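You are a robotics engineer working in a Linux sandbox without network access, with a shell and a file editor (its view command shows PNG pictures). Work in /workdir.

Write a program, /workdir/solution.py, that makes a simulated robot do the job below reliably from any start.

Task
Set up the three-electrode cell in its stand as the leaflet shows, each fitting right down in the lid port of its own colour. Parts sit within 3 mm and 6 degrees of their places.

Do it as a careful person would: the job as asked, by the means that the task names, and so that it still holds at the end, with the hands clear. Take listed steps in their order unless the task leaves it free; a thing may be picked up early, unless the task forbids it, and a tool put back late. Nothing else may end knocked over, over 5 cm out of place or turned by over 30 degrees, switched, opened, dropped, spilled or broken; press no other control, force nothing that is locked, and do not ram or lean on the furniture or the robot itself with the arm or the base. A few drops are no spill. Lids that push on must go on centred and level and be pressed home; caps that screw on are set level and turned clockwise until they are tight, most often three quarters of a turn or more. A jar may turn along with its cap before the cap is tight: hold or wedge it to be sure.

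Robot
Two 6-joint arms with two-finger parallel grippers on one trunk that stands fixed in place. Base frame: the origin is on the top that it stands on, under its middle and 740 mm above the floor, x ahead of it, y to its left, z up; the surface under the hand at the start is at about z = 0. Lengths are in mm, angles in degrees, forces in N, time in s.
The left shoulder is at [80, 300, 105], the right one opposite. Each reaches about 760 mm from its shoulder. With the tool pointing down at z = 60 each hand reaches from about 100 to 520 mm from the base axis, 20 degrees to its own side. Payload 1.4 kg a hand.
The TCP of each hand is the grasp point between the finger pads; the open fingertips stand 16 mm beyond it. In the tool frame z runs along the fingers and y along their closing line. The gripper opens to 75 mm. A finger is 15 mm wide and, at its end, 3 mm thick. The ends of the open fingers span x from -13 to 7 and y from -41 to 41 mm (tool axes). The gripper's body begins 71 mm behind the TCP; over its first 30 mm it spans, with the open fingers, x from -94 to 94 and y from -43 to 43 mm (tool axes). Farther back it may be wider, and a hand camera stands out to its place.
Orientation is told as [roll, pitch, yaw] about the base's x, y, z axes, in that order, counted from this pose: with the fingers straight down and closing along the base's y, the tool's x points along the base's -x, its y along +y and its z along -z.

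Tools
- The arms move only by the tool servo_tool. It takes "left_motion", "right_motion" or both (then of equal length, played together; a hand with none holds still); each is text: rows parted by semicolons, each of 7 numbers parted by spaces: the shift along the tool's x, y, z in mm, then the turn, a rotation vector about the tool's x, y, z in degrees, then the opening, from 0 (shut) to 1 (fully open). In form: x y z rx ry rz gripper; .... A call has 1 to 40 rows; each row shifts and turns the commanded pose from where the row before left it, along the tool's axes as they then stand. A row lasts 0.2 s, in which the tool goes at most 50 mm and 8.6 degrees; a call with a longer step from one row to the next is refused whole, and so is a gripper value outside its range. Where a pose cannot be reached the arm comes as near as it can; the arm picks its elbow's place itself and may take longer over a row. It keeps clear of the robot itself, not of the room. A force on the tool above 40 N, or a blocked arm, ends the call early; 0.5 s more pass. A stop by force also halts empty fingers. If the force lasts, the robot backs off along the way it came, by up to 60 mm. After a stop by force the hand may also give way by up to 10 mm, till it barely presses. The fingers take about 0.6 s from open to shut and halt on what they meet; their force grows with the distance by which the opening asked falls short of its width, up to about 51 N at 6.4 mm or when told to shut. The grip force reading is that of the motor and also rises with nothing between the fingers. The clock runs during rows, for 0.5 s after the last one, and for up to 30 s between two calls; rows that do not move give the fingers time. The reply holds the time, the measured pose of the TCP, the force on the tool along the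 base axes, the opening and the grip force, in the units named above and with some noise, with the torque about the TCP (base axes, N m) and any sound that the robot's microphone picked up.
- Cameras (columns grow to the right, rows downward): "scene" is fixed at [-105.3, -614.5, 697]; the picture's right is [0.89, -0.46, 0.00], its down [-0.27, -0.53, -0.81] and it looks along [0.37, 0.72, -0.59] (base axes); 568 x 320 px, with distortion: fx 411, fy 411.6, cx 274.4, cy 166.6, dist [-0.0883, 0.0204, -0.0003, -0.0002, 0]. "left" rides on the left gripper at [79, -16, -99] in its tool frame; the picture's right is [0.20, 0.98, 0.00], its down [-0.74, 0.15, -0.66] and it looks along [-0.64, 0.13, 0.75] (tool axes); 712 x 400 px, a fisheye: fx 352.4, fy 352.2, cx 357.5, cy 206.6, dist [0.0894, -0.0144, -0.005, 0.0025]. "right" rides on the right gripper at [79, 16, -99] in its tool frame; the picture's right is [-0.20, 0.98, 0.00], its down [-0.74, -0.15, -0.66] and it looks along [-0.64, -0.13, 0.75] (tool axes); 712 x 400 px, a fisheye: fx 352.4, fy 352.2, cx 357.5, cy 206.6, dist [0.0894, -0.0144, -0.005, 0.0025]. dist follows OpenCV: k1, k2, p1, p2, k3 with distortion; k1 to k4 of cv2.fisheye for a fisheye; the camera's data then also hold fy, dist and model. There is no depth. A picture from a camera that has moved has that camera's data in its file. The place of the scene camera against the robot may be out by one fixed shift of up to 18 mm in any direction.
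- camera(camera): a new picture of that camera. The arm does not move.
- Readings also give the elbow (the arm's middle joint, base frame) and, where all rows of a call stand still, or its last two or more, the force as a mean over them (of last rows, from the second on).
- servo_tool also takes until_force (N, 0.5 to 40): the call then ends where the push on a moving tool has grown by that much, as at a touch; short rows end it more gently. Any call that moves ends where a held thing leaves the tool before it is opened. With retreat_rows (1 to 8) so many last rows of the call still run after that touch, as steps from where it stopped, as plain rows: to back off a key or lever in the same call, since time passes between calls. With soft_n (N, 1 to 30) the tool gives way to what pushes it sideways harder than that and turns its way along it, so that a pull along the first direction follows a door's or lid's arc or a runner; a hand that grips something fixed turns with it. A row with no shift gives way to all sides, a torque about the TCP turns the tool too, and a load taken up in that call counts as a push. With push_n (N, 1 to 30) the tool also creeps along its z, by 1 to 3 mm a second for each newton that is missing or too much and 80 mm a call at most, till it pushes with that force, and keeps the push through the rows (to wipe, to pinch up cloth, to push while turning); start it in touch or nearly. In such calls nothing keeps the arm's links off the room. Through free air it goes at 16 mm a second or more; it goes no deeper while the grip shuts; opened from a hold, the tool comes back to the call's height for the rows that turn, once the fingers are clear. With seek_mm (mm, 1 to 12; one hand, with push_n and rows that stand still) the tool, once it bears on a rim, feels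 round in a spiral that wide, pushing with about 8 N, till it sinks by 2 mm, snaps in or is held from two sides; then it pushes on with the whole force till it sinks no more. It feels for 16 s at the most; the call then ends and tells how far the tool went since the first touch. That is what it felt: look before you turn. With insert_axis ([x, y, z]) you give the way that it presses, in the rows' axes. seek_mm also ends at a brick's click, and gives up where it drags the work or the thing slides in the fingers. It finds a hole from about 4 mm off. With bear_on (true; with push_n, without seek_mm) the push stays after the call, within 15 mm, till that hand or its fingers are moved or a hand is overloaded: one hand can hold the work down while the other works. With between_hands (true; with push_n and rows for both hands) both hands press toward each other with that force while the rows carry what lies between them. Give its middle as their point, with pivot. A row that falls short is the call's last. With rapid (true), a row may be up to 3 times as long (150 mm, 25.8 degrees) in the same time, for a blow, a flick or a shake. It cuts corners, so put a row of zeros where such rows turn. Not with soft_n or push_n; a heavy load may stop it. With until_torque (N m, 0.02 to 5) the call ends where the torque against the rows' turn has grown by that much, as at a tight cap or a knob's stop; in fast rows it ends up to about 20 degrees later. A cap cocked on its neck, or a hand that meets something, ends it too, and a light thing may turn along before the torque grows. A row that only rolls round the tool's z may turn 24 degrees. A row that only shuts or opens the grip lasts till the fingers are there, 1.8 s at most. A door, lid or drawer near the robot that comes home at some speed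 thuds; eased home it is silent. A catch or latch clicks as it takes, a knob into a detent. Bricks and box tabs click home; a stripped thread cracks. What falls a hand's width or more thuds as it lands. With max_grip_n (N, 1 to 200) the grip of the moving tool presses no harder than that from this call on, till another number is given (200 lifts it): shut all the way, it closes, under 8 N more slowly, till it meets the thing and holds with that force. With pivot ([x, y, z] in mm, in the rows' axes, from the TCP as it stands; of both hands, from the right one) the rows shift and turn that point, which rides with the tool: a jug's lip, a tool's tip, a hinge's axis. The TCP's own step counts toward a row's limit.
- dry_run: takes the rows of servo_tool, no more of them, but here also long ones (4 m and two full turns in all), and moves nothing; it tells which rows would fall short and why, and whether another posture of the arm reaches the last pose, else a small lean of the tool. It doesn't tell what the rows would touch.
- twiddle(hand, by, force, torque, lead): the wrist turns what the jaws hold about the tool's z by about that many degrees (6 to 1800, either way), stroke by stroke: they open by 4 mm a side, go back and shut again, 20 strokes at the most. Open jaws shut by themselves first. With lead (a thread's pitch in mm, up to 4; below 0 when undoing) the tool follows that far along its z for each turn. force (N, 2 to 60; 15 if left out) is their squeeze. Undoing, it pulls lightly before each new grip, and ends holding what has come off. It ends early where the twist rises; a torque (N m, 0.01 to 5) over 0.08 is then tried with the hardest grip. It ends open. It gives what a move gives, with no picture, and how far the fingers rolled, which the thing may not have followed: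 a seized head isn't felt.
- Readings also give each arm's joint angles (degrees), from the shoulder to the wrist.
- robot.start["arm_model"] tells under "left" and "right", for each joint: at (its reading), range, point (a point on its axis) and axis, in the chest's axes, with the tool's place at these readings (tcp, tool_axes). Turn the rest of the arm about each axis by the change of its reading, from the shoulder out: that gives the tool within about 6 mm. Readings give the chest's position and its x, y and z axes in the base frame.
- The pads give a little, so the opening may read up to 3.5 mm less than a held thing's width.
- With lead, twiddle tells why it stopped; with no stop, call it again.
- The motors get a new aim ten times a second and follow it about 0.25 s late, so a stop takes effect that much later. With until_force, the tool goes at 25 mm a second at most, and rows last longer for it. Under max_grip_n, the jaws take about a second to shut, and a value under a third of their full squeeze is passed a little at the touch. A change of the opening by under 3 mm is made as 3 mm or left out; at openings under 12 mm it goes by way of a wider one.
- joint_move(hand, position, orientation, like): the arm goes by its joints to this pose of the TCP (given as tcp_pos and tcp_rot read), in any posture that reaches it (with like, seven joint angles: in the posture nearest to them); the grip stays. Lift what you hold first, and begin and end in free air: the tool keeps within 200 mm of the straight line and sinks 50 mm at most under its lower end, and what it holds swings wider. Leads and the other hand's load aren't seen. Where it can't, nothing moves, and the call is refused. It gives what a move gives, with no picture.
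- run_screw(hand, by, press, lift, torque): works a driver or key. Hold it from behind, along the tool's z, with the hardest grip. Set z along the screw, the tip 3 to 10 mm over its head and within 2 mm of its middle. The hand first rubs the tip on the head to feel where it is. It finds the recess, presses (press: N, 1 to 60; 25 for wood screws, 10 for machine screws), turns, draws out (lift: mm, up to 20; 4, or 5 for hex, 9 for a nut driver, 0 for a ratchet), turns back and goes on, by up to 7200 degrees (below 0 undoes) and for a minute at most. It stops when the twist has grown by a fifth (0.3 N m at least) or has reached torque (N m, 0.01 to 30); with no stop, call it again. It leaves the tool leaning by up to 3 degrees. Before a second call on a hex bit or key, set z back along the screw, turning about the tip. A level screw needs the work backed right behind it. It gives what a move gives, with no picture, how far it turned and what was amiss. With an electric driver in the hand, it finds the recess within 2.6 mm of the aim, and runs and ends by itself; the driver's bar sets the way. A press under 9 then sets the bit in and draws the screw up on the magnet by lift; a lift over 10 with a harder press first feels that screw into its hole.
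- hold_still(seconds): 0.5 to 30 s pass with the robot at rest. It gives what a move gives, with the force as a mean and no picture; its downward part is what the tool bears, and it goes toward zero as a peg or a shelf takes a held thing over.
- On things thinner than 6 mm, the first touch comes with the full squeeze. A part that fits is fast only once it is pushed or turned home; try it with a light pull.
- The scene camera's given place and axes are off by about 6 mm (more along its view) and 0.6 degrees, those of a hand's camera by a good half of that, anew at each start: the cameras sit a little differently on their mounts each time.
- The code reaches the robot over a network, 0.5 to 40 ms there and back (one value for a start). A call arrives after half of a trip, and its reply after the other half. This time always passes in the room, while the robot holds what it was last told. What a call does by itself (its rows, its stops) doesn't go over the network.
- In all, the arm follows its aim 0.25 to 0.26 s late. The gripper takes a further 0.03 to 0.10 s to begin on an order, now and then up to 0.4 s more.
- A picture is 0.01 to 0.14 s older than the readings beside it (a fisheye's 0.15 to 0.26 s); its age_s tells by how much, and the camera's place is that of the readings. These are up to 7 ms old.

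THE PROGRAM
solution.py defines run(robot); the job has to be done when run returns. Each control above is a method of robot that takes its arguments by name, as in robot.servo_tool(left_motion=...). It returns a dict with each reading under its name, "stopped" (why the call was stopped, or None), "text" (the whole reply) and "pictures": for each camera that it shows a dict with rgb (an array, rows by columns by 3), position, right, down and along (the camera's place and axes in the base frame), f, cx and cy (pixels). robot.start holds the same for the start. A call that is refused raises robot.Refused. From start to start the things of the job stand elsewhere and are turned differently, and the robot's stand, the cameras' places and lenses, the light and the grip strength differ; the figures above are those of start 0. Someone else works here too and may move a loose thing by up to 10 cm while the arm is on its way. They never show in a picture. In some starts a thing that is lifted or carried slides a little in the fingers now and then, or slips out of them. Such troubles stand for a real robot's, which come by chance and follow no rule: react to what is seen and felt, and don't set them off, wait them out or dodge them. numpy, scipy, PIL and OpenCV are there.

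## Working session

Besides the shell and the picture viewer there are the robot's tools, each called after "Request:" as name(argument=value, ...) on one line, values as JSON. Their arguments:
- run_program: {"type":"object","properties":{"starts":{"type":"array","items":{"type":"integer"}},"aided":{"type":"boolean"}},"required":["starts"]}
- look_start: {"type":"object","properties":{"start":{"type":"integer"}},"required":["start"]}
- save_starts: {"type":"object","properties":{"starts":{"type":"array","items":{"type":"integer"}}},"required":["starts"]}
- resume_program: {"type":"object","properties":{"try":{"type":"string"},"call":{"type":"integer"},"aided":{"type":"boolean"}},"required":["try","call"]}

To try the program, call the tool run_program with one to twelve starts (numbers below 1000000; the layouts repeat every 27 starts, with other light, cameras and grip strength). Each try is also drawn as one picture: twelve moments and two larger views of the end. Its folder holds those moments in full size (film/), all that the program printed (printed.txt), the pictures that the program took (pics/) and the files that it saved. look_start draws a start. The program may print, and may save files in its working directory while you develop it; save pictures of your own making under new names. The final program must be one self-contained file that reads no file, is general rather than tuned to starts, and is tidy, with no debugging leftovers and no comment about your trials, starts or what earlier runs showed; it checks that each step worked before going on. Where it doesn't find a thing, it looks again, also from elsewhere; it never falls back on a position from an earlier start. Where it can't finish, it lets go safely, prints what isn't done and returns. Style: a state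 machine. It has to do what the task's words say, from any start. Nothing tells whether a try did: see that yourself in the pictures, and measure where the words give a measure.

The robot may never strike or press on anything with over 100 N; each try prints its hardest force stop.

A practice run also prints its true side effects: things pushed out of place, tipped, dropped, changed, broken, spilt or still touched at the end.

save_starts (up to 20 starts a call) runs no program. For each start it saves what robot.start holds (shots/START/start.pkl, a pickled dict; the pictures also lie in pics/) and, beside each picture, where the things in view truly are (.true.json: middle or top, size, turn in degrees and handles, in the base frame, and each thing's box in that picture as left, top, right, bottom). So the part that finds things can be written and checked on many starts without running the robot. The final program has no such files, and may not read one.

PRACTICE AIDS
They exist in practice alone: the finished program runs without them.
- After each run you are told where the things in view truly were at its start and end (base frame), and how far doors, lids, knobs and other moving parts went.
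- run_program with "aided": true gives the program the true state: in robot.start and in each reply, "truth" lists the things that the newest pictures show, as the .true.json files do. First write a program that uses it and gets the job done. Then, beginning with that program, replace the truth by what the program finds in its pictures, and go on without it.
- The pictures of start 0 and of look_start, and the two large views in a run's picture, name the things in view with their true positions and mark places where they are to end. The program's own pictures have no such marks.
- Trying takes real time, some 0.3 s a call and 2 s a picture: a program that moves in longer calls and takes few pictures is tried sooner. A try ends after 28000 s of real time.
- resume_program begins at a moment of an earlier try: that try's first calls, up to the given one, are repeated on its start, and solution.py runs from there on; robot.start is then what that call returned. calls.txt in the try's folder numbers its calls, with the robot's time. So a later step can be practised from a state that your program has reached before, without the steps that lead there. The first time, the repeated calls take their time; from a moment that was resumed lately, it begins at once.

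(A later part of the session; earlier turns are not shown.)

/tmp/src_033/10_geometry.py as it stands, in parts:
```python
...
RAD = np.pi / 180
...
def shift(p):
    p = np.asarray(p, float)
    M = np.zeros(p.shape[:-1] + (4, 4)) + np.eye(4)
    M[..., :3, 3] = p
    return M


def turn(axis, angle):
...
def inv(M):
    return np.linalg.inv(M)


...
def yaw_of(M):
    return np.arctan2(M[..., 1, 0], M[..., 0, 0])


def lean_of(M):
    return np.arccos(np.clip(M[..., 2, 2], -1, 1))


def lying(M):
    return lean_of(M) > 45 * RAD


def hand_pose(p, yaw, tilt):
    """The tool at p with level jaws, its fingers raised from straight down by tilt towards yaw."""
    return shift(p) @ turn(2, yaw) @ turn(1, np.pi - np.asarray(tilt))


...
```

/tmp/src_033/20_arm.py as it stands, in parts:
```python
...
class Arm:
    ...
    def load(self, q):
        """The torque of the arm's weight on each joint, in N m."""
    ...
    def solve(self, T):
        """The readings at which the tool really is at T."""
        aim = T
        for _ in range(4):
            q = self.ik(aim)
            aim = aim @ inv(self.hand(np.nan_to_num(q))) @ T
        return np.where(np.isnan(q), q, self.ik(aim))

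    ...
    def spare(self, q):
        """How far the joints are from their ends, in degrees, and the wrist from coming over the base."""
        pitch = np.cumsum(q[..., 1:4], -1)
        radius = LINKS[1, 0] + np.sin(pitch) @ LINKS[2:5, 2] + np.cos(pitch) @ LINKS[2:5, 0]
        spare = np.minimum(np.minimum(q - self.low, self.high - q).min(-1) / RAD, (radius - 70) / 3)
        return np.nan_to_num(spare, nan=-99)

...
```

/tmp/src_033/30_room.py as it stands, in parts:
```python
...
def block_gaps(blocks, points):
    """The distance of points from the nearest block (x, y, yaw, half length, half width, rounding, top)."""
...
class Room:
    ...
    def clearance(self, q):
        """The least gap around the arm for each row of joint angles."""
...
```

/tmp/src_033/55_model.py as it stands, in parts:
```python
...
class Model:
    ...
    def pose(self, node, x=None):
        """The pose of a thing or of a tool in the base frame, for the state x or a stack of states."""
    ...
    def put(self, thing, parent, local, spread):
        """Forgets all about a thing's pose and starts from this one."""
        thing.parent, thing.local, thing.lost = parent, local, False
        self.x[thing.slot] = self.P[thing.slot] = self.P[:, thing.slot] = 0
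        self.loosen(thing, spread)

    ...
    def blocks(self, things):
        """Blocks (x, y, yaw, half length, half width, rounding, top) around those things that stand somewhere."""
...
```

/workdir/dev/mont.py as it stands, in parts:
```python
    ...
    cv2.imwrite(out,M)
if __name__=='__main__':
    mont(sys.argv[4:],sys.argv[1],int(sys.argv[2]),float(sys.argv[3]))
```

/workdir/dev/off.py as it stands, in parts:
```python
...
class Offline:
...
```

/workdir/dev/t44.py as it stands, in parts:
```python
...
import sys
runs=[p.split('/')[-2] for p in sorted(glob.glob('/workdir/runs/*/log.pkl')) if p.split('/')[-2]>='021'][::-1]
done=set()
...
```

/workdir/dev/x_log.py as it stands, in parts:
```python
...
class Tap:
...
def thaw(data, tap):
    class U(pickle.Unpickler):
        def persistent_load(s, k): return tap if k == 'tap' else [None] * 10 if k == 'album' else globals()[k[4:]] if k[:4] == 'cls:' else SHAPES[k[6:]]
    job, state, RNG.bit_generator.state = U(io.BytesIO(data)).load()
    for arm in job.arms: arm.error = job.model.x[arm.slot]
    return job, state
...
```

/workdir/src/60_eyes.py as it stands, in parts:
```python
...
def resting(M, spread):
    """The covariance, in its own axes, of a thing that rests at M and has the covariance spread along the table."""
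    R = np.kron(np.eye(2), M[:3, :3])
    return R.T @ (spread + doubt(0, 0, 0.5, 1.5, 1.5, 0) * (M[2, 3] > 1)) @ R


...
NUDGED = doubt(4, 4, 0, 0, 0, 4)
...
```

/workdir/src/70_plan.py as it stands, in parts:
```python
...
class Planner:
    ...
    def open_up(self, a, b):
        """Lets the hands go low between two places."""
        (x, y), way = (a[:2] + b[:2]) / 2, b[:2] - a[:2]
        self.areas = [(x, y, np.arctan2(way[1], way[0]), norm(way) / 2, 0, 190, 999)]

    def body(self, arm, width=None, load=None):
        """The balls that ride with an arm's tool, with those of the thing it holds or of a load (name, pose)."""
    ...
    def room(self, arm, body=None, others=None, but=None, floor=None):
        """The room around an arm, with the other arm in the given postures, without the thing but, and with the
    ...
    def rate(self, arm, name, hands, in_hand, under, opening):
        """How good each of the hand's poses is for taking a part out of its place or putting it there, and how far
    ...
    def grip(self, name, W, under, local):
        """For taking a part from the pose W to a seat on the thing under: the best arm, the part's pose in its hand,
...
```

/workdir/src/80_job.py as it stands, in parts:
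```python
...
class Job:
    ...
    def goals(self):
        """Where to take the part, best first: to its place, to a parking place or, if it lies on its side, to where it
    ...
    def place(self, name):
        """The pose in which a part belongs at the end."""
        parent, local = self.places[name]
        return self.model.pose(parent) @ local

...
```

Request:
run_program(starts=[4063,4065,4071,4066,4052,4057,4050,4054,4073,4076])

```text
start 4063: the program ran to its end; ended at 622 s after 275 calls; force stops 0; side effects: none; picture: runs/034_start4063/film.png
truly, at the start (base frame, mm): cell stand middle [134.0, 118.0, 18.0], turned 85.0 degrees; glass cell middle [261.0, 232.0, 35.0], turned 68.0 degrees; cell lid middle [353.0, 397.0, 10.0], turned -122.0 degrees; port stopper middle [257.0, -119.0, 77.0], turned -111.0 degrees; gas tube middle [229.0, -194.0, 66.0], turned -111.0 degrees; counter electrode middle [286.0, -45.0, 73.0], turned -111.0 degrees; reference electrode middle [243.0, -157.0, 80.0], turned -111.0 degrees; working electrode middle [272.0, -82.0, 87.0], turned -111.0 degrees; electrode holder middle [257.0, -119.0, 39.0], turned -111.0 degrees; leaflet middle [580.0, 96.0, 133.0], turned -108.0 degrees; lab bottle middle [660.0, -360.0, 68.0], turned -80.0 degrees; box of nitrile gloves middle [660.0, 600.0, 33.0], turned -86.0 degrees
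truly, at the end (base frame, mm): cell stand middle [134.0, 118.0, 18.0], turned 85.0 degrees; glass cell middle [134.0, 118.0, 50.0], turned 8.0 degrees; cell lid middle [133.0, 118.0, 85.0], turned 89.0 degrees; port stopper middle [150.0, 118.0, 94.0], turned -70.0 degrees; gas tube middle [116.0, 119.0, 83.0], turned -83.0 degrees; counter electrode middle [133.0, 101.0, 90.0], turned -80.0 degrees; reference electrode middle [134.0, 136.0, 97.0], turned -67.0 degrees; working electrode middle [134.0, 119.0, 104.0], turned -69.0 degrees; electrode holder middle [257.0, -119.0, 39.0], turned -111.0 degrees; cap middle [660.0, -360.0, 129.0], turned -80.0 degrees; leaflet middle [580.0, 96.0, 133.0], turned -108.0 degrees; lab bottle middle [660.0, -360.0, 68.0], turned -80.0 degrees
Setback: the yellow did not go in.
Setback: the green did not go in.
The cell is set up.

start 4065: the program ran to its end; ended at 534 s after 231 calls; force stops 0; side effects: none; picture: runs/034_start4065/film.png
truly, at the start (base frame, mm): cell stand middle [201.0, 155.0, 18.0], turned 81.0 degrees; glass cell middle [296.0, 309.0, 35.0], turned 119.0 degrees; cell lid middle [273.0, 414.0, 10.0], turned 169.0 degrees; port stopper middle [174.0, -115.0, 77.0], turned -77.0 degrees; gas tube middle [192.0, -193.0, 66.0], turned -77.0 degrees; counter electrode middle [155.0, -38.0, 73.0], turned -77.0 degrees; reference electrode middle [183.0, -154.0, 80.0], turned -77.0 degrees; working electrode middle [164.0, -77.0, 87.0], turned -77.0 degrees; leaflet middle [520.0, 207.0, 133.0], turned -84.0 degrees; cap middle [610.0, -310.0, 129.0], turned -80.0 degrees; lab bottle middle [610.0, -310.0, 68.0], turned -80.0 degrees; conical flask middle [610.0, -430.0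, 73.0], turned -90.0 degrees; electrode holder middle [174.0, -115.0, 39.0], turned -77.0 degrees; box of nitrile gloves middle [610.0, 650.0, 33.0], turned -86.0 degrees
truly, at the end (base frame, mm): cell stand middle [201.0, 155.0, 18.0], turned 81.0 degrees; glass cell middle [201.0, 156.0, 50.0], turned 82.0 degrees; cell lid middle [201.0, 156.0, 85.0], turned 81.0 degrees; port stopper middle [218.0, 153.0, 94.0], turned -48.0 degrees; gas tube middle [184.0, 159.0, 83.0], turned -82.0 degrees; counter electrode middle [198.0, 138.0, 90.0], turned -56.0 degrees; reference electrode middle [204.0, 173.0, 97.0], turned -39.0 degrees; working electrode middle [201.0, 156.0, 104.0], turned -91.0 degrees; electrode holder middle [174.0, -115.0, 39.0], turned -77.0 degrees; leaflet middle [520.0, 207.0, 133.0], turned -84.0 degrees; cap middle [610.0, -310.0, 129.0], turned -80.0 degrees; conical flask middle [610.0, -430.0, 73.0], turned -90.0 degrees; lab bottle middle [610.0, -310.0, 68.0], turned -80.0 degrees
The cell is set up.

start 4071: the program ran to its end; ended at 566 s after 254 calls; force stops 0; side effects: none; picture: runs/034_start4071/film.png
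truly, at the start (base frame, mm): cell stand middle [318.0, -294.0, 18.0], turned 117.0 degrees; glass cell middle [385.0, -94.0, 35.0], turned -13.0 degrees; cell lid middle [133.0, -101.0, 10.0], turned 72.0 degrees; gas tube middle [222.0, -637.0, 66.0], turned -109.0 degrees; counter electrode middle [273.0, -486.0, 73.0], turned -109.0 degrees; reference electrode middle [234.0, -599.0, 80.0], turned -109.0 degrees; working electrode middle [260.0, -523.0, 87.0], turned -109.0 degrees; leaflet middle [569.0, -224.0, 133.0], turned -91.0 degrees; box of nitrile gloves middle [660.0, 200.0, 33.0], turned -86.0 degrees; electrode holder middle [247.0, -561.0, 39.0], turned -109.0 degrees
truly, at the end (base frame, mm): cell stand middle [318.0, -294.0, 18.0], turned 117.0 degrees; glass cell middle [318.0, -294.0, 50.0], turned -34.0 degrees; cell lid middle [318.0, -295.0, 85.0], turned 118.0 degrees; port stopper middle [334.0, -287.0, 94.0], turned 16.0 degrees; gas tube middle [303.0, -304.0, 83.0], turned 11.0 degrees; counter electrode middle [326.0, -311.0, 90.0], turned -16.0 degrees; reference electrode middle [310.0, -280.0, 97.0], turned -60.0 degrees; working electrode middle [318.0, -295.0, 104.0], turned -72.0 degrees; electrode holder middle [247.0, -561.0, 39.0], turned -109.0 degrees; leaflet middle [569.0, -224.0, 133.0], turned -91.0 degrees
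Setback: the yellow did not go in.
The cell is set up.

start 4066: the program ran to its end; ended at 613 s after 291 calls; force stops 0; side effects: none; picture: runs/034_start4066/film.png
truly, at the start (base frame, mm): cell stand middle [250.0, -317.0, 18.0], turned -114.0 degrees; glass cell middle [339.0, -178.0, 35.0], turned -12.0 degrees; cell lid middle [355.0, -17.0, 10.0], turned -53.0 degrees; port stopper middle [209.0, -545.0, 77.0], turned -104.0 degrees; gas tube middle [189.0, -622.0, 66.0], turned -104.0 degrees; reference electrode middle [199.0, -583.0, 80.0], turned -104.0 degrees; working electrode middle [219.0, -506.0, 87.0], turned -104.0 degrees; leaflet middle [541.0, -189.0, 133.0], turned -89.0 degrees; box of nitrile gloves middle [660.0, 200.0, 33.0], turned -86.0 degrees; electrode holder middle [209.0, -545.0, 39.0], turned -104.0 degrees
truly, at the end (base frame, mm): cell stand middle [250.0, -317.0, 18.0], turned -114.0 degrees; glass cell middle [251.0, -318.0, 50.0], turned -47.0 degrees; cell lid middle [251.0, -318.0, 85.0], turned -115.0 degrees; port stopper middle [235.0, -311.0, 94.0], turned 2.0 degrees; gas tube middle [267.0, -325.0, 83.0], turned -3.0 degrees; counter electrode middle [258.0, -302.0, 90.0], turned -51.0 degrees; reference electrode middle [244.0, -334.0, 97.0], turned -51.0 degrees; working electrode middle [252.0, -318.0, 104.0], turned -44.0 degrees; electrode holder middle [209.0, -545.0, 39.0], turned -104.0 degrees; leaflet middle [541.0, -189.0, 133.0], turned -89.0 degrees
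Setback: the right arm stopped short (stopped in row 9 (right hand): the held thing left the tool; the commanded pose is now the measured one).
Setback: the lid is not where it was.
Setback: the yellow did not go in.
Setback: the blue did not go in.
The cell is set up.

start 4052: the program ran to its end; ended at 559 s after 241 calls; force stops 0; side effects: none; picture: runs/034_start4052/film.png
truly, at the start (base frame, mm): cell stand middle [230.0, 159.0, 18.0], turned 130.0 degrees; glass cell middle [234.0, 329.0, 35.0], turned -68.0 degrees; cell lid middle [366.0, 405.0, 10.0], turned -14.0 degrees; port stopper middle [143.0, -88.0, 77.0], turned -71.0 degrees; gas tube middle [169.0, -164.0, 66.0], turned -71.0 degrees; counter electrode middle [117.0, -13.0, 73.0], turned -71.0 degrees; reference electrode middle [156.0, -126.0, 80.0], turned -71.0 degrees; working electrode middle [130.0, -51.0, 87.0], turned -71.0 degrees; cap middle [610.0, -310.0, 129.0], turned -80.0 degrees; lab bottle middle [610.0, -310.0, 68.0], turned -80.0 degrees; leaflet middle [560.0, 115.0, 133.0], turned -96.0 degrees; conical flask middle [610.0, -430.0, 73.0], turned -90.0 degrees; electrode holder middle [143.0, -88.0, 39.0], turned -71.0 degrees; box of nitrile gloves middle [610.0, 650.0, 33.0], turned -86.0 degrees
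truly, at the end (base frame, mm): cell stand middle [230.0, 159.0, 18.0], turned 130.0 degrees; glass cell middle [231.0, 159.0, 50.0], turned -143.0 degrees; cell lid middle [231.0, 158.0, 85.0], turned 129.0 degrees; port stopper middle [245.0, 169.0, 94.0], turned -43.0 degrees; gas tube middle [218.0, 147.0, 83.0], turned -50.0 degrees; counter electrode middle [242.0, 145.0, 90.0], turned -30.0 degrees; reference electrode middle [220.0, 172.0, 97.0], turned -28.0 degrees; working electrode middle [231.0, 158.0, 104.0], turned -37.0 degrees; electrode holder middle [143.0, -88.0, 39.0], turned -71.0 degrees; cap middle [610.0, -310.0, 129.0], turned -80.0 degrees; conical flask middle [610.0, -430.0, 73.0], turned -90.0 degrees; lab bottle middle [610.0, -310.0, 68.0], turned -80.0 degrees; leaflet middle [560.0, 115.0, 133.0], turned -96.0 degrees
Setback: the red did not go in.
The cell is set up.

start 4057: the program ran to its end; ended at 561 s after 224 calls; force stops 0; side effects: none; picture: runs/034_start4057/film.png
truly, at the start (base frame, mm): cell stand middle [248.0, -237.0, 18.0], turned 152.0 degrees; glass cell middle [204.0, -101.0, 35.0], turned -117.0 degrees; cell lid middle [490.0, -58.0, 10.0], turned 36.0 degrees; port stopper middle [263.0, -487.0, 77.0], turned -122.0 degrees; gas tube middle [220.0, -555.0, 66.0], turned -122.0 degrees; counter electrode middle [306.0, -420.0, 73.0], turned -122.0 degrees; reference electrode middle [241.0, -521.0, 80.0], turned -122.0 degrees; working electrode middle [284.0, -454.0, 87.0], turned -122.0 degrees; electrode holder middle [263.0, -487.0, 39.0], turned -122.0 degrees; box of nitrile gloves middle [660.0, 200.0, 33.0], turned -86.0 degrees; leaflet middle [558.0, -369.0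, 133.0], turned -84.0 degrees
truly, at the end (base frame, mm): cell stand middle [248.0, -237.0, 18.0], turned 152.0 degrees; glass cell middle [249.0, -237.0, 50.0], turned -170.0 degrees; cell lid middle [249.0, -237.0, 85.0], turned 153.0 degrees; port stopper middle [257.0, -222.0, 94.0], turned 30.0 degrees; gas tube middle [241.0, -253.0, 83.0], turned -84.0 degrees; counter electrode middle [264.0, -246.0, 90.0], turned -65.0 degrees; reference electrode middle [234.0, -230.0, 97.0], turned -57.0 degrees; working electrode middle [249.0, -237.0, 104.0], turned -91.0 degrees; electrode holder middle [263.0, -487.0, 39.0], turned -122.0 degrees; leaflet middle [558.0, -369.0, 133.0], turned -84.0 degrees
The cell is set up.

start 4050: the program ran to its end; ended at 574 s after 253 calls; force stops 0; side effects: none; picture: runs/034_start4050/film.png
truly, at the start (base frame, mm): cell stand middle [293.0, 167.0, 18.0], turned -149.0 degrees; glass cell middle [370.0, 338.0, 35.0], turned 109.0 degrees; cell lid middle [352.0, 427.0, 10.0], turned 163.0 degrees; port stopper middle [137.0, -91.0, 77.0], turned -93.0 degrees; gas tube middle [134.0, -171.0, 66.0], turned -93.0 degrees; counter electrode middle [141.0, -11.0, 73.0], turned -93.0 degrees; reference electrode middle [136.0, -131.0, 80.0], turned -93.0 degrees; working electrode middle [139.0, -51.0, 87.0], turned -93.0 degrees; leaflet middle [536.0, 200.0, 133.0], turned -90.0 degrees; cap middle [610.0, -310.0, 129.0], turned -80.0 degrees; lab bottle middle [610.0, -310.0, 68.0], turned -80.0 degrees; conical flask middle [610.0, -430.0, 73.0], turned -90.0 degrees; electrode holder middle [137.0, -91.0, 39.0], turned -93.0 degrees; box of nitrile gloves middle [610.0, 650.0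, 33.0], turned -86.0 degrees
truly, at the end (base frame, mm): cell stand middle [293.0, 167.0, 18.0], turned -149.0 degrees; glass cell middle [293.0, 167.0, 50.0], turned 60.0 degrees; cell lid middle [293.0, 168.0, 85.0], turned -149.0 degrees; port stopper middle [284.0, 183.0, 94.0], turned -35.0 degrees; gas tube middle [302.0, 153.0, 83.0], turned -38.0 degrees; counter electrode middle [308.0, 177.0, 90.0], turned -42.0 degrees; reference electrode middle [278.0, 159.0, 97.0], turned -40.0 degrees; working electrode middle [293.0, 168.0, 104.0], turned -32.0 degrees; electrode holder middle [137.0, -91.0, 39.0], turned -93.0 degrees; leaflet middle [536.0, 200.0, 133.0], turned -90.0 degrees; cap middle [610.0, -310.0, 129.0], turned -80.0 degrees; conical flask middle [610.0, -430.0, 73.0], turned -90.0 degrees; lab bottle middle [610.0, -310.0, 68.0], turned -80.0 degrees
Setback: the left arm stopped short (stopped in row 9 (left hand): the held thing left the tool; the commanded pose is now the measured one).
Setback: the lid is not where it was.
The cell is set up.

start 4054: the program ran to its end; ended at 467 s after 207 calls; force stops 0; side effects: none; picture: runs/034_start4054/film.png
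truly, at the start (base frame, mm): cell stand middle [331.0, -220.0, 18.0], turned -84.0 degrees; glass cell middle [291.0, -36.0, 35.0], turned -31.0 degrees; cell lid middle [175.0, -35.0, 10.0], turned 12.0 degrees; port stopper middle [247.0, -461.0, 77.0], turned -72.0 degrees; gas tube middle [271.0, -537.0, 66.0], turned -72.0 degrees; counter electrode middle [222.0, -385.0, 73.0], turned -72.0 degrees; reference electrode middle [259.0, -499.0, 80.0], turned -72.0 degrees; working electrode middle [235.0, -423.0, 87.0], turned -72.0 degrees; electrode holder middle [247.0, -461.0, 39.0], turned -72.0 degrees; box of nitrile gloves middle [660.0, 300.0, 33.0], turned -86.0 degrees
truly, at the end (base frame, mm): cell stand middle [331.0, -220.0, 18.0], turned -84.0 degrees; glass cell middle [332.0, -221.0, 50.0], turned -58.0 degrees; cell lid middle [332.0, -221.0, 85.0], turned -85.0 degrees; port stopper middle [315.0, -223.0, 94.0], turned 28.0 degrees; gas tube middle [350.0, -220.0, 83.0], turned 27.0 degrees; counter electrode middle [330.0, -204.0, 90.0], turned -41.0 degrees; reference electrode middle [334.0, -239.0, 97.0], turned -13.0 degrees; working electrode middle [332.0, -221.0, 104.0], turned -29.0 degrees; electrode holder middle [247.0, -461.0, 39.0], turned -72.0 degrees
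The cell is set up.

start 4073: the program ran to its end; ended at 138 s after 38 calls; force stops 0; side effects: none; picture: runs/034_start4073/film.png
truly, at the start (base frame, mm): cell stand middle [250.0, -259.0, 18.0], turned -103.0 degrees; glass cell middle [356.0, -127.0, 35.0], turned 70.0 degrees; cell lid middle [290.0, -25.0, 10.0], turned 177.0 degrees; port stopper middle [146.0, -490.0, 77.0], turned -86.0 degrees; gas tube middle [152.0, -569.0, 66.0], turned -86.0 degrees; counter electrode middle [141.0, -410.0, 73.0], turned -86.0 degrees; reference electrode middle [149.0, -529.0, 80.0], turned -86.0 degrees; working electrode middle [144.0, -450.0, 87.0], turned -86.0 degrees; leaflet middle [516.0, -312.0, 133.0], turned -90.0 degrees; box of nitrile gloves middle [610.0, 250.0, 33.0], turned -86.0 degrees; electrode holder middle [146.0, -490.0, 39.0], turned -86.0 degrees
truly, at the end (base frame, mm): cell stand middle [250.0, -259.0, 18.0], turned -103.0 degrees; glass cell middle [369.0, -160.0, 29.0], turned 127.0 degrees; cell lid middle [290.0, -25.0, 10.0], turned 177.0 degrees; port stopper middle [146.0, -490.0, 77.0], turned -86.0 degrees; gas tube middle [152.0, -569.0, 66.0], turned -86.0 degrees; counter electrode middle [141.0, -410.0, 73.0], turned -86.0 degrees; reference electrode middle [149.0, -529.0, 80.0], turned -86.0 degrees; working electrode middle [144.0, -450.0, 87.0], turned -86.0 degrees; electrode holder middle [146.0, -490.0, 39.0], turned -86.0 degrees; leaflet middle [516.0, -312.0, 133.0], turned -90.0 degrees; box of nitrile gloves middle [610.0, 250.0, 33.0], turned -86.0 degrees
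Setback: the right arm stopped short (stopped in row 8 (right hand): the held thing left the tool; the commanded pose is now the measured one).
Setback: the cell is not where it was.
Setback: no hand can carry the cell to its place.
Setback: no hand can carry the cell to its place.
Setback: no hand can carry the cell to its place.
Not done: cell, lid, black, yellow, red, blue, green.

start 4076: the program ran to its end; ended at 546 s after 231 calls; force stops 0; side effects: none; picture: runs/034_start4076/film.png
truly, at the start (base frame, mm): cell stand middle [333.0, 274.0, 18.0], turned -62.0 degrees; glass cell middle [483.0, 372.0, 35.0], turned -45.0 degrees; cell lid middle [433.0, 492.0, 10.0], turned 56.0 degrees; port stopper middle [183.0, 79.0, 77.0], turned -132.0 degrees; gas tube middle [129.0, 20.0, 66.0], turned -132.0 degrees; counter electrode middle [236.0, 138.0, 73.0], turned -132.0 degrees; reference electrode middle [156.0, 50.0, 80.0], turned -132.0 degrees; working electrode middle [210.0, 109.0, 87.0], turned -132.0 degrees; cap middle [318.0, -332.0, 129.0], turned -126.0 degrees; lab bottle middle [318.0, -332.0, 68.0], turned -126.0 degrees; conical flask middle [233.0, -417.0, 73.0], turned -135.0 degrees; leaflet middle [648.0, 110.0, 133.0], turned -120.0 degrees; electrode holder middle [183.0, 79.0, 39.0], turned -132.0 degrees
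truly, at the end (base frame, mm): cell stand middle [333.0, 274.0, 18.0], turned -62.0 degrees; glass cell middle [334.0, 274.0, 50.0], turned -62.0 degrees; cell lid middle [334.0, 274.0, 85.0], turned -62.0 degrees; port stopper middle [319.0, 266.0, 94.0], turned -18.0 degrees; gas tube middle [350.0, 283.0, 83.0], turned -21.0 degrees; counter electrode middle [326.0, 289.0, 90.0], turned -84.0 degrees; reference electrode middle [342.0, 259.0, 97.0], turned -75.0 degrees; working electrode middle [334.0, 274.0, 104.0], turned -88.0 degrees; cap middle [318.0, -332.0, 129.0], turned -126.0 degrees; conical flask middle [233.0, -417.0, 73.0], turned -135.0 degrees; lab bottle middle [318.0, -332.0, 68.0], turned -126.0 degrees; electrode holder middle [183.0, 79.0, 39.0], turned -132.0 degrees; notebook middle [-7.0, -658.0, 7.0], turned -51.0 degrees
Setback: the blue did not go in.
The cell is set up.
```

View /workdir/runs/034_start4073/film.png

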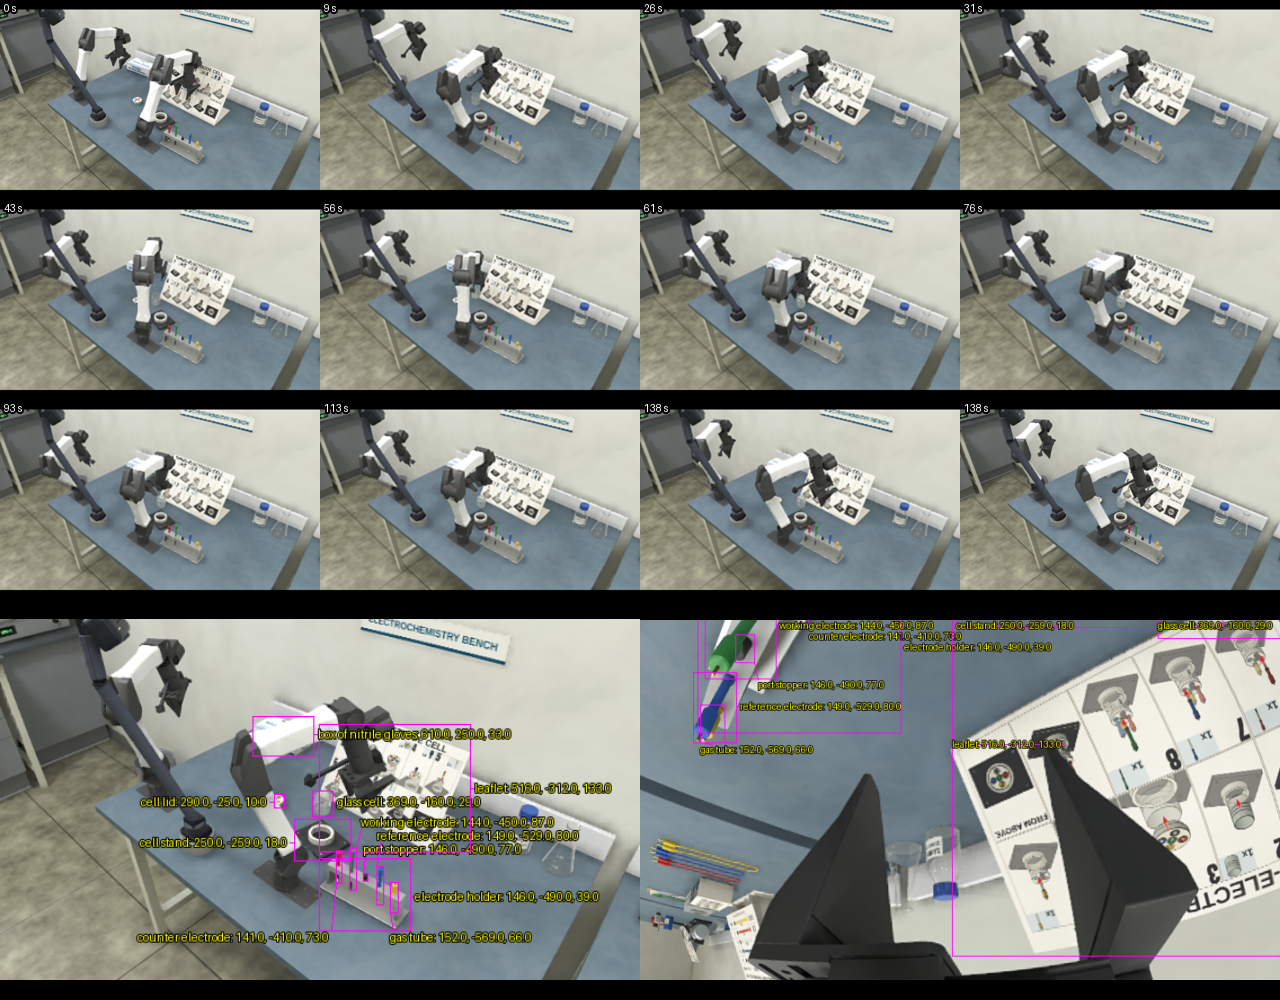

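```bash
cd /workdir; cp solution.py /tmp/final_034.py; cp -r src /tmp/src_034; cat runs/034_start4073/calls.txt | cut -c1-100 | tail -25; cat src/55_model.py; sed -n 100,122p src/45_shapes.py; sed -n 146,229p src/45_shapes.py
```

```text
14 36.3 s camera
15 42.7 s servo_tool
16 42.7 s camera
17 45.5 s servo_tool
18 45.6 s camera
19 49.4 s servo_tool
20 52.9 s servo_tool
21 56.5 s servo_tool
22 59.8 s servo_tool
23 61.5 s servo_tool
24 64.0 s servo_tool
25 67.7 s servo_tool
26 67.8 s camera
27 69.7 s servo_tool
28 72.3 s servo_tool
29 76.3 s servo_tool
30 76.3 s camera
31 92.9 s servo_tool
32 95.5 s servo_tool
33 113.4 s servo_tool
34 115.4 s servo_tool
35 128.4 s servo_tool
36 130.2 s servo_tool
37 133.4 s servo_tool
38 137.5 s servo_tool


# ---------------------------------------------------------------- where everything is

class Thing:
    """A part of the job. Its pose is kept relative to its parent: the table (None), another thing or an arm."""

    def __init__(self, name, slot):
        self.name, self.shape, self.slot = name, SHAPES[name], slot
        self.parent, self.local = None, None
        self.lost, self.fell = True, False

    def root(self):
        """The thing at the bottom of the pile that this one belongs to."""
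        return self.parent.root() if isinstance(self.parent, Thing) else self

    def placed(self):
        return not self.lost and not self.root().lost


class Model:
    """A Kalman filter over the errors of both arms and the poses of all things."""

    def __init__(self, arms):
        n = len(ERROR_MEAN)
        self.arms = arms
        self.things = {name: Thing(name, slice(2 * n + 6 * k, 2 * n + 6 * k + 6)) for k, name in enumerate(SHAPES)}
        self.x = np.r_[ERROR_MEAN, ERROR_MEAN, np.zeros(6 * len(SHAPES))]
        self.P = np.diag(np.r_[ERROR_SIGMA, ERROR_SIGMA, np.zeros(6 * len(SHAPES))] ** 2)
        self.last = {arm: arm.q for arm in arms}
        for k, arm in enumerate(arms):
            arm.slot = slice(k * n, k * n + n)
            arm.error = self.x[arm.slot]
            self.update(lambda x: self.pose(arm, x), arm.tcp, np.diag([3.5 ** -2] * 3 + [0] * 3))

    def pose(self, node, x=None):
        """The pose of a thing or of a tool in the base frame, for the state x or a stack of states."""
        x = self.x if x is None else x
        if node is None:
            return np.eye(4)
        if isinstance(node, Arm):
            return node.true_frames(node.q, x[..., node.slot])[-1]
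        return self.pose(node.parent, x) @ node.local @ small(x[..., node.slot])

    def eye(self, arm, x=None):
        """The pose of an arm's camera in the base frame."""
        return self.pose(arm, x) @ arm.lens_seat(None if x is None else x[..., arm.slot])

    def linearise(self, predict, M, x):
        """How far predict(x) is from M, as a small pose, and how that changes with x."""
        d = unsmall(inv(M) @ predict(x + np.vstack([0 * x, 1e-5 * np.eye(len(x))])))
        return d[0], (d[1:] - d[0]).T / 1e-5

    def expect(self, predict):
        """A pose that follows from the state, and its covariance."""
        M = predict(self.x)
        H = self.linearise(predict, M, self.x)[1]
        return M, H @ self.P @ H.T

    def update(self, predict, M, information, pull=np.zeros(6)):
        """Takes in that the pose predict(state) was measured as M."""
        damp = np.linalg.inv(np.eye(6) + information * (0.08 * UNITS) ** 2)
        information, pull, x = damp @ information, damp @ pull, self.x
        for _ in range(3):
            d, H = self.linearise(predict, M, x)
            gain = self.P @ H.T @ np.linalg.inv(np.eye(6) + information @ H @ self.P @ H.T)
            x = self.x + gain @ (pull - information @ (d + H @ (self.x - x)))
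        self.x[:] = x
        self.P -= gain @ information @ H @ self.P
        self.P = (self.P + self.P.T) / 2

    def age(self):
        """Lets the unexplained rest of each arm's error fade with the way that the arm has come."""
        for arm in self.arms:
            if self.last[arm] is not arm.q:
                keep = np.exp(-(effort(arm.q - self.last[arm]) / RAD + 2) / 45)
                k = arm.slot.start + np.r_[REST, STRAY]
                self.x[k] *= keep
                self.P[k] *= keep
                self.P[:, k] *= keep
                self.P[k, k] += (1 - keep ** 2) * ERROR_SIGMA[np.r_[REST, STRAY]] ** 2
                self.last[arm] = arm.q

    def put(self, thing, parent, local, spread):
        """Forgets all about a thing's pose and starts from this one."""
        thing.parent, thing.local, thing.lost = parent, local, False
        self.x[thing.slot] = self.P[thing.slot] = self.P[:, thing.slot] = 0
        self.loosen(thing, spread)

    def loosen(self, thing, spread):
        """Adds to the covariance of a thing's pose."""
        self.P[thing.slot, thing.slot] += spread

    def slack(self, thing):
        """How far a thing may slide unnoticed on the table, in its seat or in the fingers."""
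        if isinstance(thing.parent, Arm):
            return spread_about(inv(thing.local), np.array([2, 0.2, 3, 0.4, 5, 0.4])) + doubt(0, 0, 2, 0, 0, 2)
        if thing.parent is None:
            return resting(thing.local, NUDGED)
        return doubt(0.4, 0.4, 0.2, 1, 1, 4 * (thing.name == "lid"))

    def children(self, parent):
        return [name for name, thing in self.things.items() if thing.parent is parent and not thing.lost]

    def blocks(self, things):
        """Blocks (x, y, yaw, half length, half width, rounding, top) around those things that stand somewhere."""
        blocks = []
        for thing in things:
            if thing.local is not None and thing.root().local is not None and thing.root().parent is None:
                M = self.pose(thing)
                for y, a, b, r, top in thing.shape.blocks:
                    x, y, z = apply(M, [(0, y, top)])[0]
                    blocks.append((x, y, yaw_of(M), a, b, r, z))
        return blocks

    def save(self):
        return self.x.copy(), self.P.copy(), [(t, t.parent, t.local, t.lost) for t in self.things.values()]

    def restore(self, saved):
        self.x[:], self.P[:] = saved[:2]
        for thing, *state in saved[2]:
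            thing.parent, thing.local, thing.lost = state
        return hidden


def circle(r, z, n, at=(0, 0)):
    a = (np.arange(n) + 0.5) * 2 * np.pi / n
    return np.c_[at[0] + r * np.cos(a), at[1] + r * np.sin(a), z + 0 * a]


def mirrored(points):
    """Points together with their mirror images in x and in y."""
    return np.unique([(x * i, y * j, z) for x, y, z in points for i in (-1, 1) for j in (-1, 1)], axis=0)


# The fittings in the leaflet's order: their ports on the lid, their slots along the rack, their looks, and their
# lengths above and below the collar.
PORTS = dict(black=(0, -17.5), yellow=(0, 17.5), red=(-17.5, 0), blue=(17.5, 0), green=(0, 0))
SLOTS = dict(black=0, yellow=80, red=-80, blue=40, green=-40)
LOOKS = dict(black=DARK, yellow=YELLOW, red=RED, blue=BLUE, green=GREEN)
HEAD_TOP = dict(black=15, yellow=30, red=44, blue=58, green=72)
SHAFT = dict(black=17, yellow=62, red=62, blue=62, green=62)
RACK_TOP, LID_TOP = 78, 20


        s.ring([*at, LID_TOP], 4.46, LOOKS[name], 12, inward=True)
    s.stands([(LOOKS[name], circle(6, LID_TOP, 5, at)) for name, at in PORTS.items()]
             + [(LIGHT, circle(22, LID_TOP, 4)), (BARE, circle(42, 10, 8))])
    s.blocks = [(0, 0, 0, 29.5, LID_TOP)]
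    return s


def cell_shape(standing=True):
    """When it lies on its side, only its outline and its graduation show well."""
    s = Shape()
    s.cylinder(28.5, 0, 70, GLASS, 3, (-1,) if standing else (-1, 1), False)
    s.tubes.append((27.5, 26, 1, 68, GLASS))
    if standing:
        s.ring([0, 0, 69.3], 28.3, GLASS, 56)
        s.ring([0, 0, 69.3], 25.9, GLASS, 56, inward=True)
        s.ring([0, 0, 3.7], 25.25, GLASS, 48)
    for z in (29.2, 39.2, 49.2):
        s.ring([0, 0, z], 28.6, LINE, 56, 1)
    s.stands([(GLASS, circle(20, 4, 10)), (GLASS, circle(22, 40, 8)), (GLASS, circle(26, 69, 10)),
              (BARE, circle(35, 0, 16))], [0])
    s.lies(GLASS, 70, 28.5, 90, 12)
    s.blocks = [(0, 0, 0, 28.5, 70)]
    return s


def rack_shape():
    s = Shape()
    s.boxes = np.array([[(-115, -35, 0), (115, 35, 8)], [(-105, -15, 62), (105, 15, RACK_TOP)],
                        [(-105, -15, 0), (-95, 15, 62)], [(95, -15, 0), (105, 15, 62)]], float)
    s.stands([(METAL, mirrored([(98, 8, RACK_TOP), (60, 8, RACK_TOP), (20, 8, RACK_TOP)])),
              (BARE, mirrored([(100, 50, 0), (40, 50, 0), (128, 20, 0)]))], range(0, 360, 3))
    s.blocks = [(0, 115, 35, 0, 8), (0, 105, 15, 0, RACK_TOP)]
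    return s


def leaflet_shape():
    """Its origin is the middle of its lower edge; the sheet leans back along y."""
    s = Shape()
    s.stands([(LIGHT, [(x, 6, 10) for x in np.linspace(-160, 160, 9)]),
              (LIGHT, [(x, 0.55 * z, z) for x in (-200, -70, 70, 200) for z in (10, 60, 120, 180)]),
              (DARK, [(x, 0.55 * z, z) for x in (140, 193) for z in (35, 55, 75)]),
              (BARE, [(x, -14, 0) for x in np.linspace(-200, 200, 11)]),
              (BARE, [(x, y, 0) for x in (-226, 226) for y in (-5, 5)])], range(-170, -10, 3))
    s.blocks = [(97 + 0.27 * z, 230, 97 - 0.27 * z, 5, z + 45) for z in range(0, 265, 45)]
    return s


def fitting_shape(name):
    """Its origin is under its collar, where it rests on the rack or the lid."""
    s, top, look = Shape(), HEAD_TOP[name], LOOKS[name]
    s.lies(look, top, 6, 88.5)
    if name == "black":
        s.cylinder(6, 0, top, DARK, 1.5)
        s.cylinder(3, -SHAFT[name], 0, DARK, 1.5, (-1,))
        s.stands([(DARK, [(0, 0, z) for z in (8, 20, 25, 30)]), (BARE, circle(15, 25, 8))],
                 [0], [shift(SHAFT[name] * UP)])
        s.blocks = [(0, 0, 0, 6, top)]
        return s
    s.cylinder(5.2, 0, 3.5, look, 1.5, (-1,))
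    s.cylinder(4, 3.5, top - 20, look, 2, ())
    s.cylinder(6, top - 20, top, look, 1.5)
    if name == "green":
        s.cylinder(ROD_RADIUS, -SHAFT[name], 0, DARK, 2, (-1,))
    else:
        s.cylinder(ROD_RADIUS, (16 if name == "red" else 2) - SHAFT[name], -2, ROD, 3, (), False)
    s.blocks = [(0, 0, 0, 6, top), (0, 0, 0, 2, top + 8)]
    return s


def fingers_shape(width):
    s = Shape()
    for side in (-1, 1):
        corners = np.array([[-28.5, 0, -14], [-5.5, 0, 16], [6.7, 0, 16], [6.7, 2.8, 16], [7.6, 4.95, 0]])
        corners = (corners + [0, width / 2, 0]) * [1, side, 1]
        outward = [0, -side, 0], [0, -side, 0], [1, 0, 1], [0, side, 0]
        for a, b, n, out in zip(corners, corners[1:], (14, 6, 2, 10), outward):
            s.add(np.linspace(a, b, n + 2)[1:-1], unit(b - a), out, ([1, 0, -1],) * 2, DARK, False)
    return s


SHAPES = dict(stand=stand_shape(), lid=lid_shape(), rack=rack_shape(),
              **{name: fitting_shape(name) for name in list(PORTS)[::-1]},
              cell=cell_shape(), leaflet=leaflet_shape())
LYING_SHAPES = {**SHAPES, "cell": cell_shape(standing=False)}
```

```bash
cd /workdir/dev; cat > t46.py <<'E'
from off import *
import sys
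def jobs():
    runs=[p.split('/')[-2] for p in sorted(glob.glob('/workdir/runs/*/log.pkl')) if p.split('/')[-2]>='021'][::-1]
    done={}
    for name in runs:
        n=int(name.split('start')[1].split('_')[0])%27
        if n in done: continue
        r=Offline(name,0)
        for s in [s for s in r.snaps if s[1]=='grasp'][:1]:
            done[n]=(r.start,s[2])
    return done
if not os.path.exists('/tmp/jobs.pkl'): pickle.dump(jobs(),open('/tmp/jobs.pkl','wb'))
J=pickle.load(open('/tmp/jobs.pkl','rb'))
class R0:
    Refused=Exception
    def __init__(s,start): s.start=start
def job(n):
    return thaw(J[n][1],Tap(R0(J[n][0])))[0]
def lay(j,c,az):
    W=shift([*c,28.5])@turn(2,az*RAD)@turn(1,90*RAD)@shift([0,0,-35]); t=j.things['cell']; j.model.put(t,None,W,resting(W,NUDGED)); t.fell=True; j.name='cell'; j.plan.tried=[]; return W
def cases(per):
    rng=np.random.default_rng(1); out=[]
    for n in sorted(J):
        j=job(n); a,b=j.model.pose(j.things['cell'])[:2,3],j.model.pose(j.things['stand'])[:2,3]; k=0
        while k<per:
            c=a+rng.uniform(0,0.6)*(b-a)+rng.normal(0,45,2); az=rng.uniform(-180,180)
            ends=np.c_[c+np.outer([-35,0,35],[np.cos(az*RAD),np.sin(az*RAD)]),[5]*3]
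            if block_gaps(j.model.blocks([t for t in j.things.values() if t.name!='cell']),ends).min()>27: out.append((n,c.round(),round(az))); k+=1
    return out
def plan(j):
    for j.goal in j.goals():
        g=j.plan.grip('cell',j.model.pose(j.thing),*j.goal)
        if g: return ('direct' if not j.parking else 'lying' if lying(j.goal[1]) else 'stand-up'),g
    return 'NONE',None
if __name__=='__main__':
    C=[(23,np.array([369,-160]),a) for a in (127,37,-53,-143)]+[(0,np.array([397,269]),a) for a in (0,90,180,-90)]+cases(3)
    for n,c,az in C[int(sys.argv[1])::2]:
        j=job(n); lay(j,c,az); t=time.time(); how,g=plan(j)
        print(n,c,az,how,g and (g[0].side,round(180-lean_of(g[1])/RAD)),'%.0fs'%(time.time()-t),flush=True)
E
python3 -c "import t46; print(sorted(t46.J))"; (OMP_NUM_THREADS=1 python3 t46.py 0 > /tmp/o0 2>&1 & OMP_NUM_THREADS=1 python3 t46.py 1 > /tmp/o1 2>&1; wait); cat /tmp/o0 /tmp/o1 | grep -o "direct\|lying\|stand-up\|NONE" | sort | uniq -c; head -n4 /tmp/o0; head -n4 /tmp/o1; grep -h NONE /tmp/o0 /tmp/o1
```

```text
[0, 1, 2, 3, 4, 5, 6, 7, 8, 9, 10, 11, 12, 13, 14, 15, 16, 17, 18, 19, 20, 21, 22, 23, 24, 25, 26]
      6 NONE
     55 direct
     20 lying
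      8 stand-up
23 [ 369 -160] 127 stand-up ('right', 48) 1s
23 [ 369 -160] -53 NONE None 14s
0 [397 269] 0 lying ('left', 108) 6s
0 [397 269] 180 direct ('left', 42) 0s
23 [ 369 -160] 37 NONE None 15s
23 [ 369 -160] -143 stand-up ('right', 54) 1s
0 [397 269] 90 NONE None 21s
0 [397 269] -90 NONE None 18s
23 [ 369 -160] -53 NONE None 14s
23 [ 369 -160] 37 NONE None 15s
0 [397 269] 90 NONE None 21s
0 [397 269] -90 NONE None 18s
9 [ 95. 407.] -139 NONE None 21s
9 [155. 309.] -171 NONE None 18s
```

```bash
cd /workdir/dev; cat > t47.py <<'E'
from t46 import *
def diag(n,c,az):
    j=job(n); W=lay(j,np.array(c),az); t=j.things['cell']; print('==',n,c,az,'leaflet',j.model.pose(j.things['leaflet'])[:2,3].round(),round(yaw_of(j.model.pose(j.things['leaflet']))/RAD),'stand',j.model.pose(j.things['stand'])[:2,3].round())
    j.plan.open_up(W[:3,3],j.place('cell')[:3,3]); yaws=turn(2,np.arange(0,360,7.5)*RAD)
    for arm in j.arms:
      for side in (1,-1):
        line=''
        for tilt in range(36,145,12):
            holds=shift([-1,0,0])@inv(yaws@hand_pose([0,0,46],0,side*tilt*RAD)); H=W@inv(holds)
            q=arm.solve(H); q2=arm.solve(shift([0,0,62])@H); sp=np.minimum(arm.spare(q),arm.spare(q2))
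            ok=sp>2
            if not ok.any(): line+='  %d:-'%tilt; continue
            e=j.plan.room(arm,j.plan.body(arm,75,[]),[],t,[None]).clearance(q[ok])
            m,_=j.plan.rate(arm,'cell',H,holds[0],None,75)
            line+='  %d:%.0f/%.0f'%(tilt,e.max(),m.max())
        print(arm.side[0],side,line)
for a in [(23,(369,-160),37),(23,(369,-160),-53),(0,(397,269),90),(0,(397,269),-90),(9,(95,407),-139),(9,(155,309),-171)]: diag(*a)
E
python3 t47.py; grep -n "def hand_pose" -A6 ../src/10_geometry.py; python3 - <<'E'
import pickle,numpy as np
s=pickle.load(open('/workdir/shots/0/start.pkl','rb')); print(s['arm_model']['right']['range'])
E
```

```text
== 23 (369, -160) 37 leaflet [ 418. -312.] -89 stand [ 251. -258.]
l 1   36:-59/-inf  48:-45/-inf  60:-26/-inf  72:-21/-inf  84:-6/-inf  96:-2/-inf  108:-2/-inf  120:-2/-inf  132:-5/-inf  144:-15/-inf
l -1   36:-14/-inf  48:-5/-inf  60:-2/-inf  72:-2/-inf  84:-2/-inf  96:-2/-inf  108:-1/-inf  120:-5/-inf  132:-16/-inf  144:-35/-inf
r 1   36:-  48:-  60:-  72:-  84:-11/-inf  96:-2/-inf  108:-2/-inf  120:-2/-inf  132:-3/-inf  144:-12/-inf
r -1   36:-  48:-  60:-  72:-  84:-  96:-  108:-  120:-  132:-  144:-
== 23 (369, -160) -53 leaflet [ 418. -312.] -89 stand [ 251. -258.]
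l 1   36:-  48:-  60:-  72:-  84:-  96:-  108:-  120:-15/-inf  132:-5/-inf  144:-4/-inf
l -1   36:-  48:-  60:-  72:-  84:-  96:-  108:-37/-inf  120:-34/-inf  132:-36/-inf  144:-42/-inf
r 1   36:-64/-inf  48:-43/-inf  60:-21/-inf  72:-11/-inf  84:-5/-inf  96:-4/-inf  108:-4/-inf  120:-5/-inf  132:-5/-inf  144:-5/-inf
r -1   36:-  48:-  60:-22/-inf  72:-2/-inf  84:-3/-inf  96:-4/-inf  108:-4/-inf  120:-4/-inf  132:-4/-inf  144:-6/-inf
== 0 (397, 269) 90 leaflet [442. 200.] -89 stand [291. 166.]
l 1   36:-66/-inf  48:-55/-inf  60:-29/-inf  72:-4/-inf  84:-4/-inf  96:-4/-inf  108:-4/-inf  120:-4/-inf  132:-4/-inf  144:-
l -1   36:-50/-inf  48:-4/-inf  60:-4/-inf  72:-4/-inf  84:-4/-inf  96:-4/-inf  108:-4/-inf  120:-4/-inf  132:-14/-inf  144:-19/-inf
r 1   36:-  48:-  60:-  72:-  84:-  96:-  108:-29/-inf  120:-14/-inf  132:-9/-inf  144:-10/-inf
r -1   36:-  48:-  60:-  72:-  84:-37/-inf  96:-30/-inf  108:-32/-inf  120:-30/-inf  132:-34/-inf  144:-37/-inf
== 0 (397, 269) -90 leaflet [442. 200.] -89 stand [291. 166.]
l 1   36:-21/-inf  48:-14/-inf  60:-4/-inf  72:-4/-inf  84:-4/-inf  96:-4/-inf  108:-4/-inf  120:-4/-inf  132:-4/-inf  144:-3/-inf
l -1   36:-  48:-5/-inf  60:-4/-inf  72:-4/-inf  84:-4/-inf  96:-4/-inf  108:-4/-inf  120:-4/-inf  132:-8/-inf  144:-19/-inf
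r 1   36:-37/-inf  48:-32/-inf  60:-30/-inf  72:-32/-inf  84:-30/-inf  96:-37/-inf  108:-  120:-  132:-  144:-
r -1   36:-4/-inf  48:-5/-inf  60:-12/-inf  72:-15/-inf  84:-  96:-  108:-  120:-  132:-  144:-
== 9 (95, 407) -139 leaflet [514. 144.] -110 stand [234. 206.]
l 1   36:-  48:-  60:-  72:-73/-inf  84:-94/-inf  96:-  108:-  120:-  132:-  144:-
l -1   36:-  48:-73/-inf  60:-17/-inf  72:-6/-inf  84:-5/-inf  96:-2/-inf  108:6/-inf  120:-10/-inf  132:-  144:-
r 1   36:-49/-inf  48:-29/-inf  60:-14/-inf  72:-13/-inf  84:-14/-inf  96:-20/-inf  108:-  120:-  132:-  144:-
r -1   36:-10/-inf  48:-13/-inf  60:-14/-inf  72:-21/-inf  84:-  96:-  108:-  120:-  132:-  144:-
== 9 (155, 309) -171 leaflet [514. 144.] -110 stand [234. 206.]
l 1   36:-  48:-  60:-  72:-  84:-  96:-  108:-  120:-  132:-  144:-
l -1   36:-147/-inf  48:-  60:-44/-inf  72:-27/-inf  84:-22/-inf  96:-15/-inf  108:-9/-inf  120:-  132:-  144:-
r 1   36:-49/-inf  48:-36/-inf  60:-18/-inf  72:-5/-inf  84:-5/-inf  96:-9/-inf  108:-9/-inf  120:-12/-inf  132:-16/-inf  144:-41/-inf
r -1   36:-11/-inf  48:-5/-inf  60:-6/-inf  72:-9/-inf  84:-9/-inf  96:-11/-inf  108:-14/-inf  120:-25/-inf  132:-36/-inf  144:-
107:def hand_pose(p, yaw, tilt):
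108-    """The tool at p with level jaws, its fingers raised from straight down by tilt towards yaw."""
109-    return shift(p) @ turn(2, yaw) @ turn(1, np.pi - np.asarray(tilt))
110-
111-
112-def between(A, B, n):
113-    """n poses along the straight line from A to B, both ends included."""
[[-148.0, 173.0], [-88.0, 118.0], [0.0, 0.0], [2.0, 175.0], [-88.0, 88.0], [2.0, 178.0], [-118.0, 118.0]]
```

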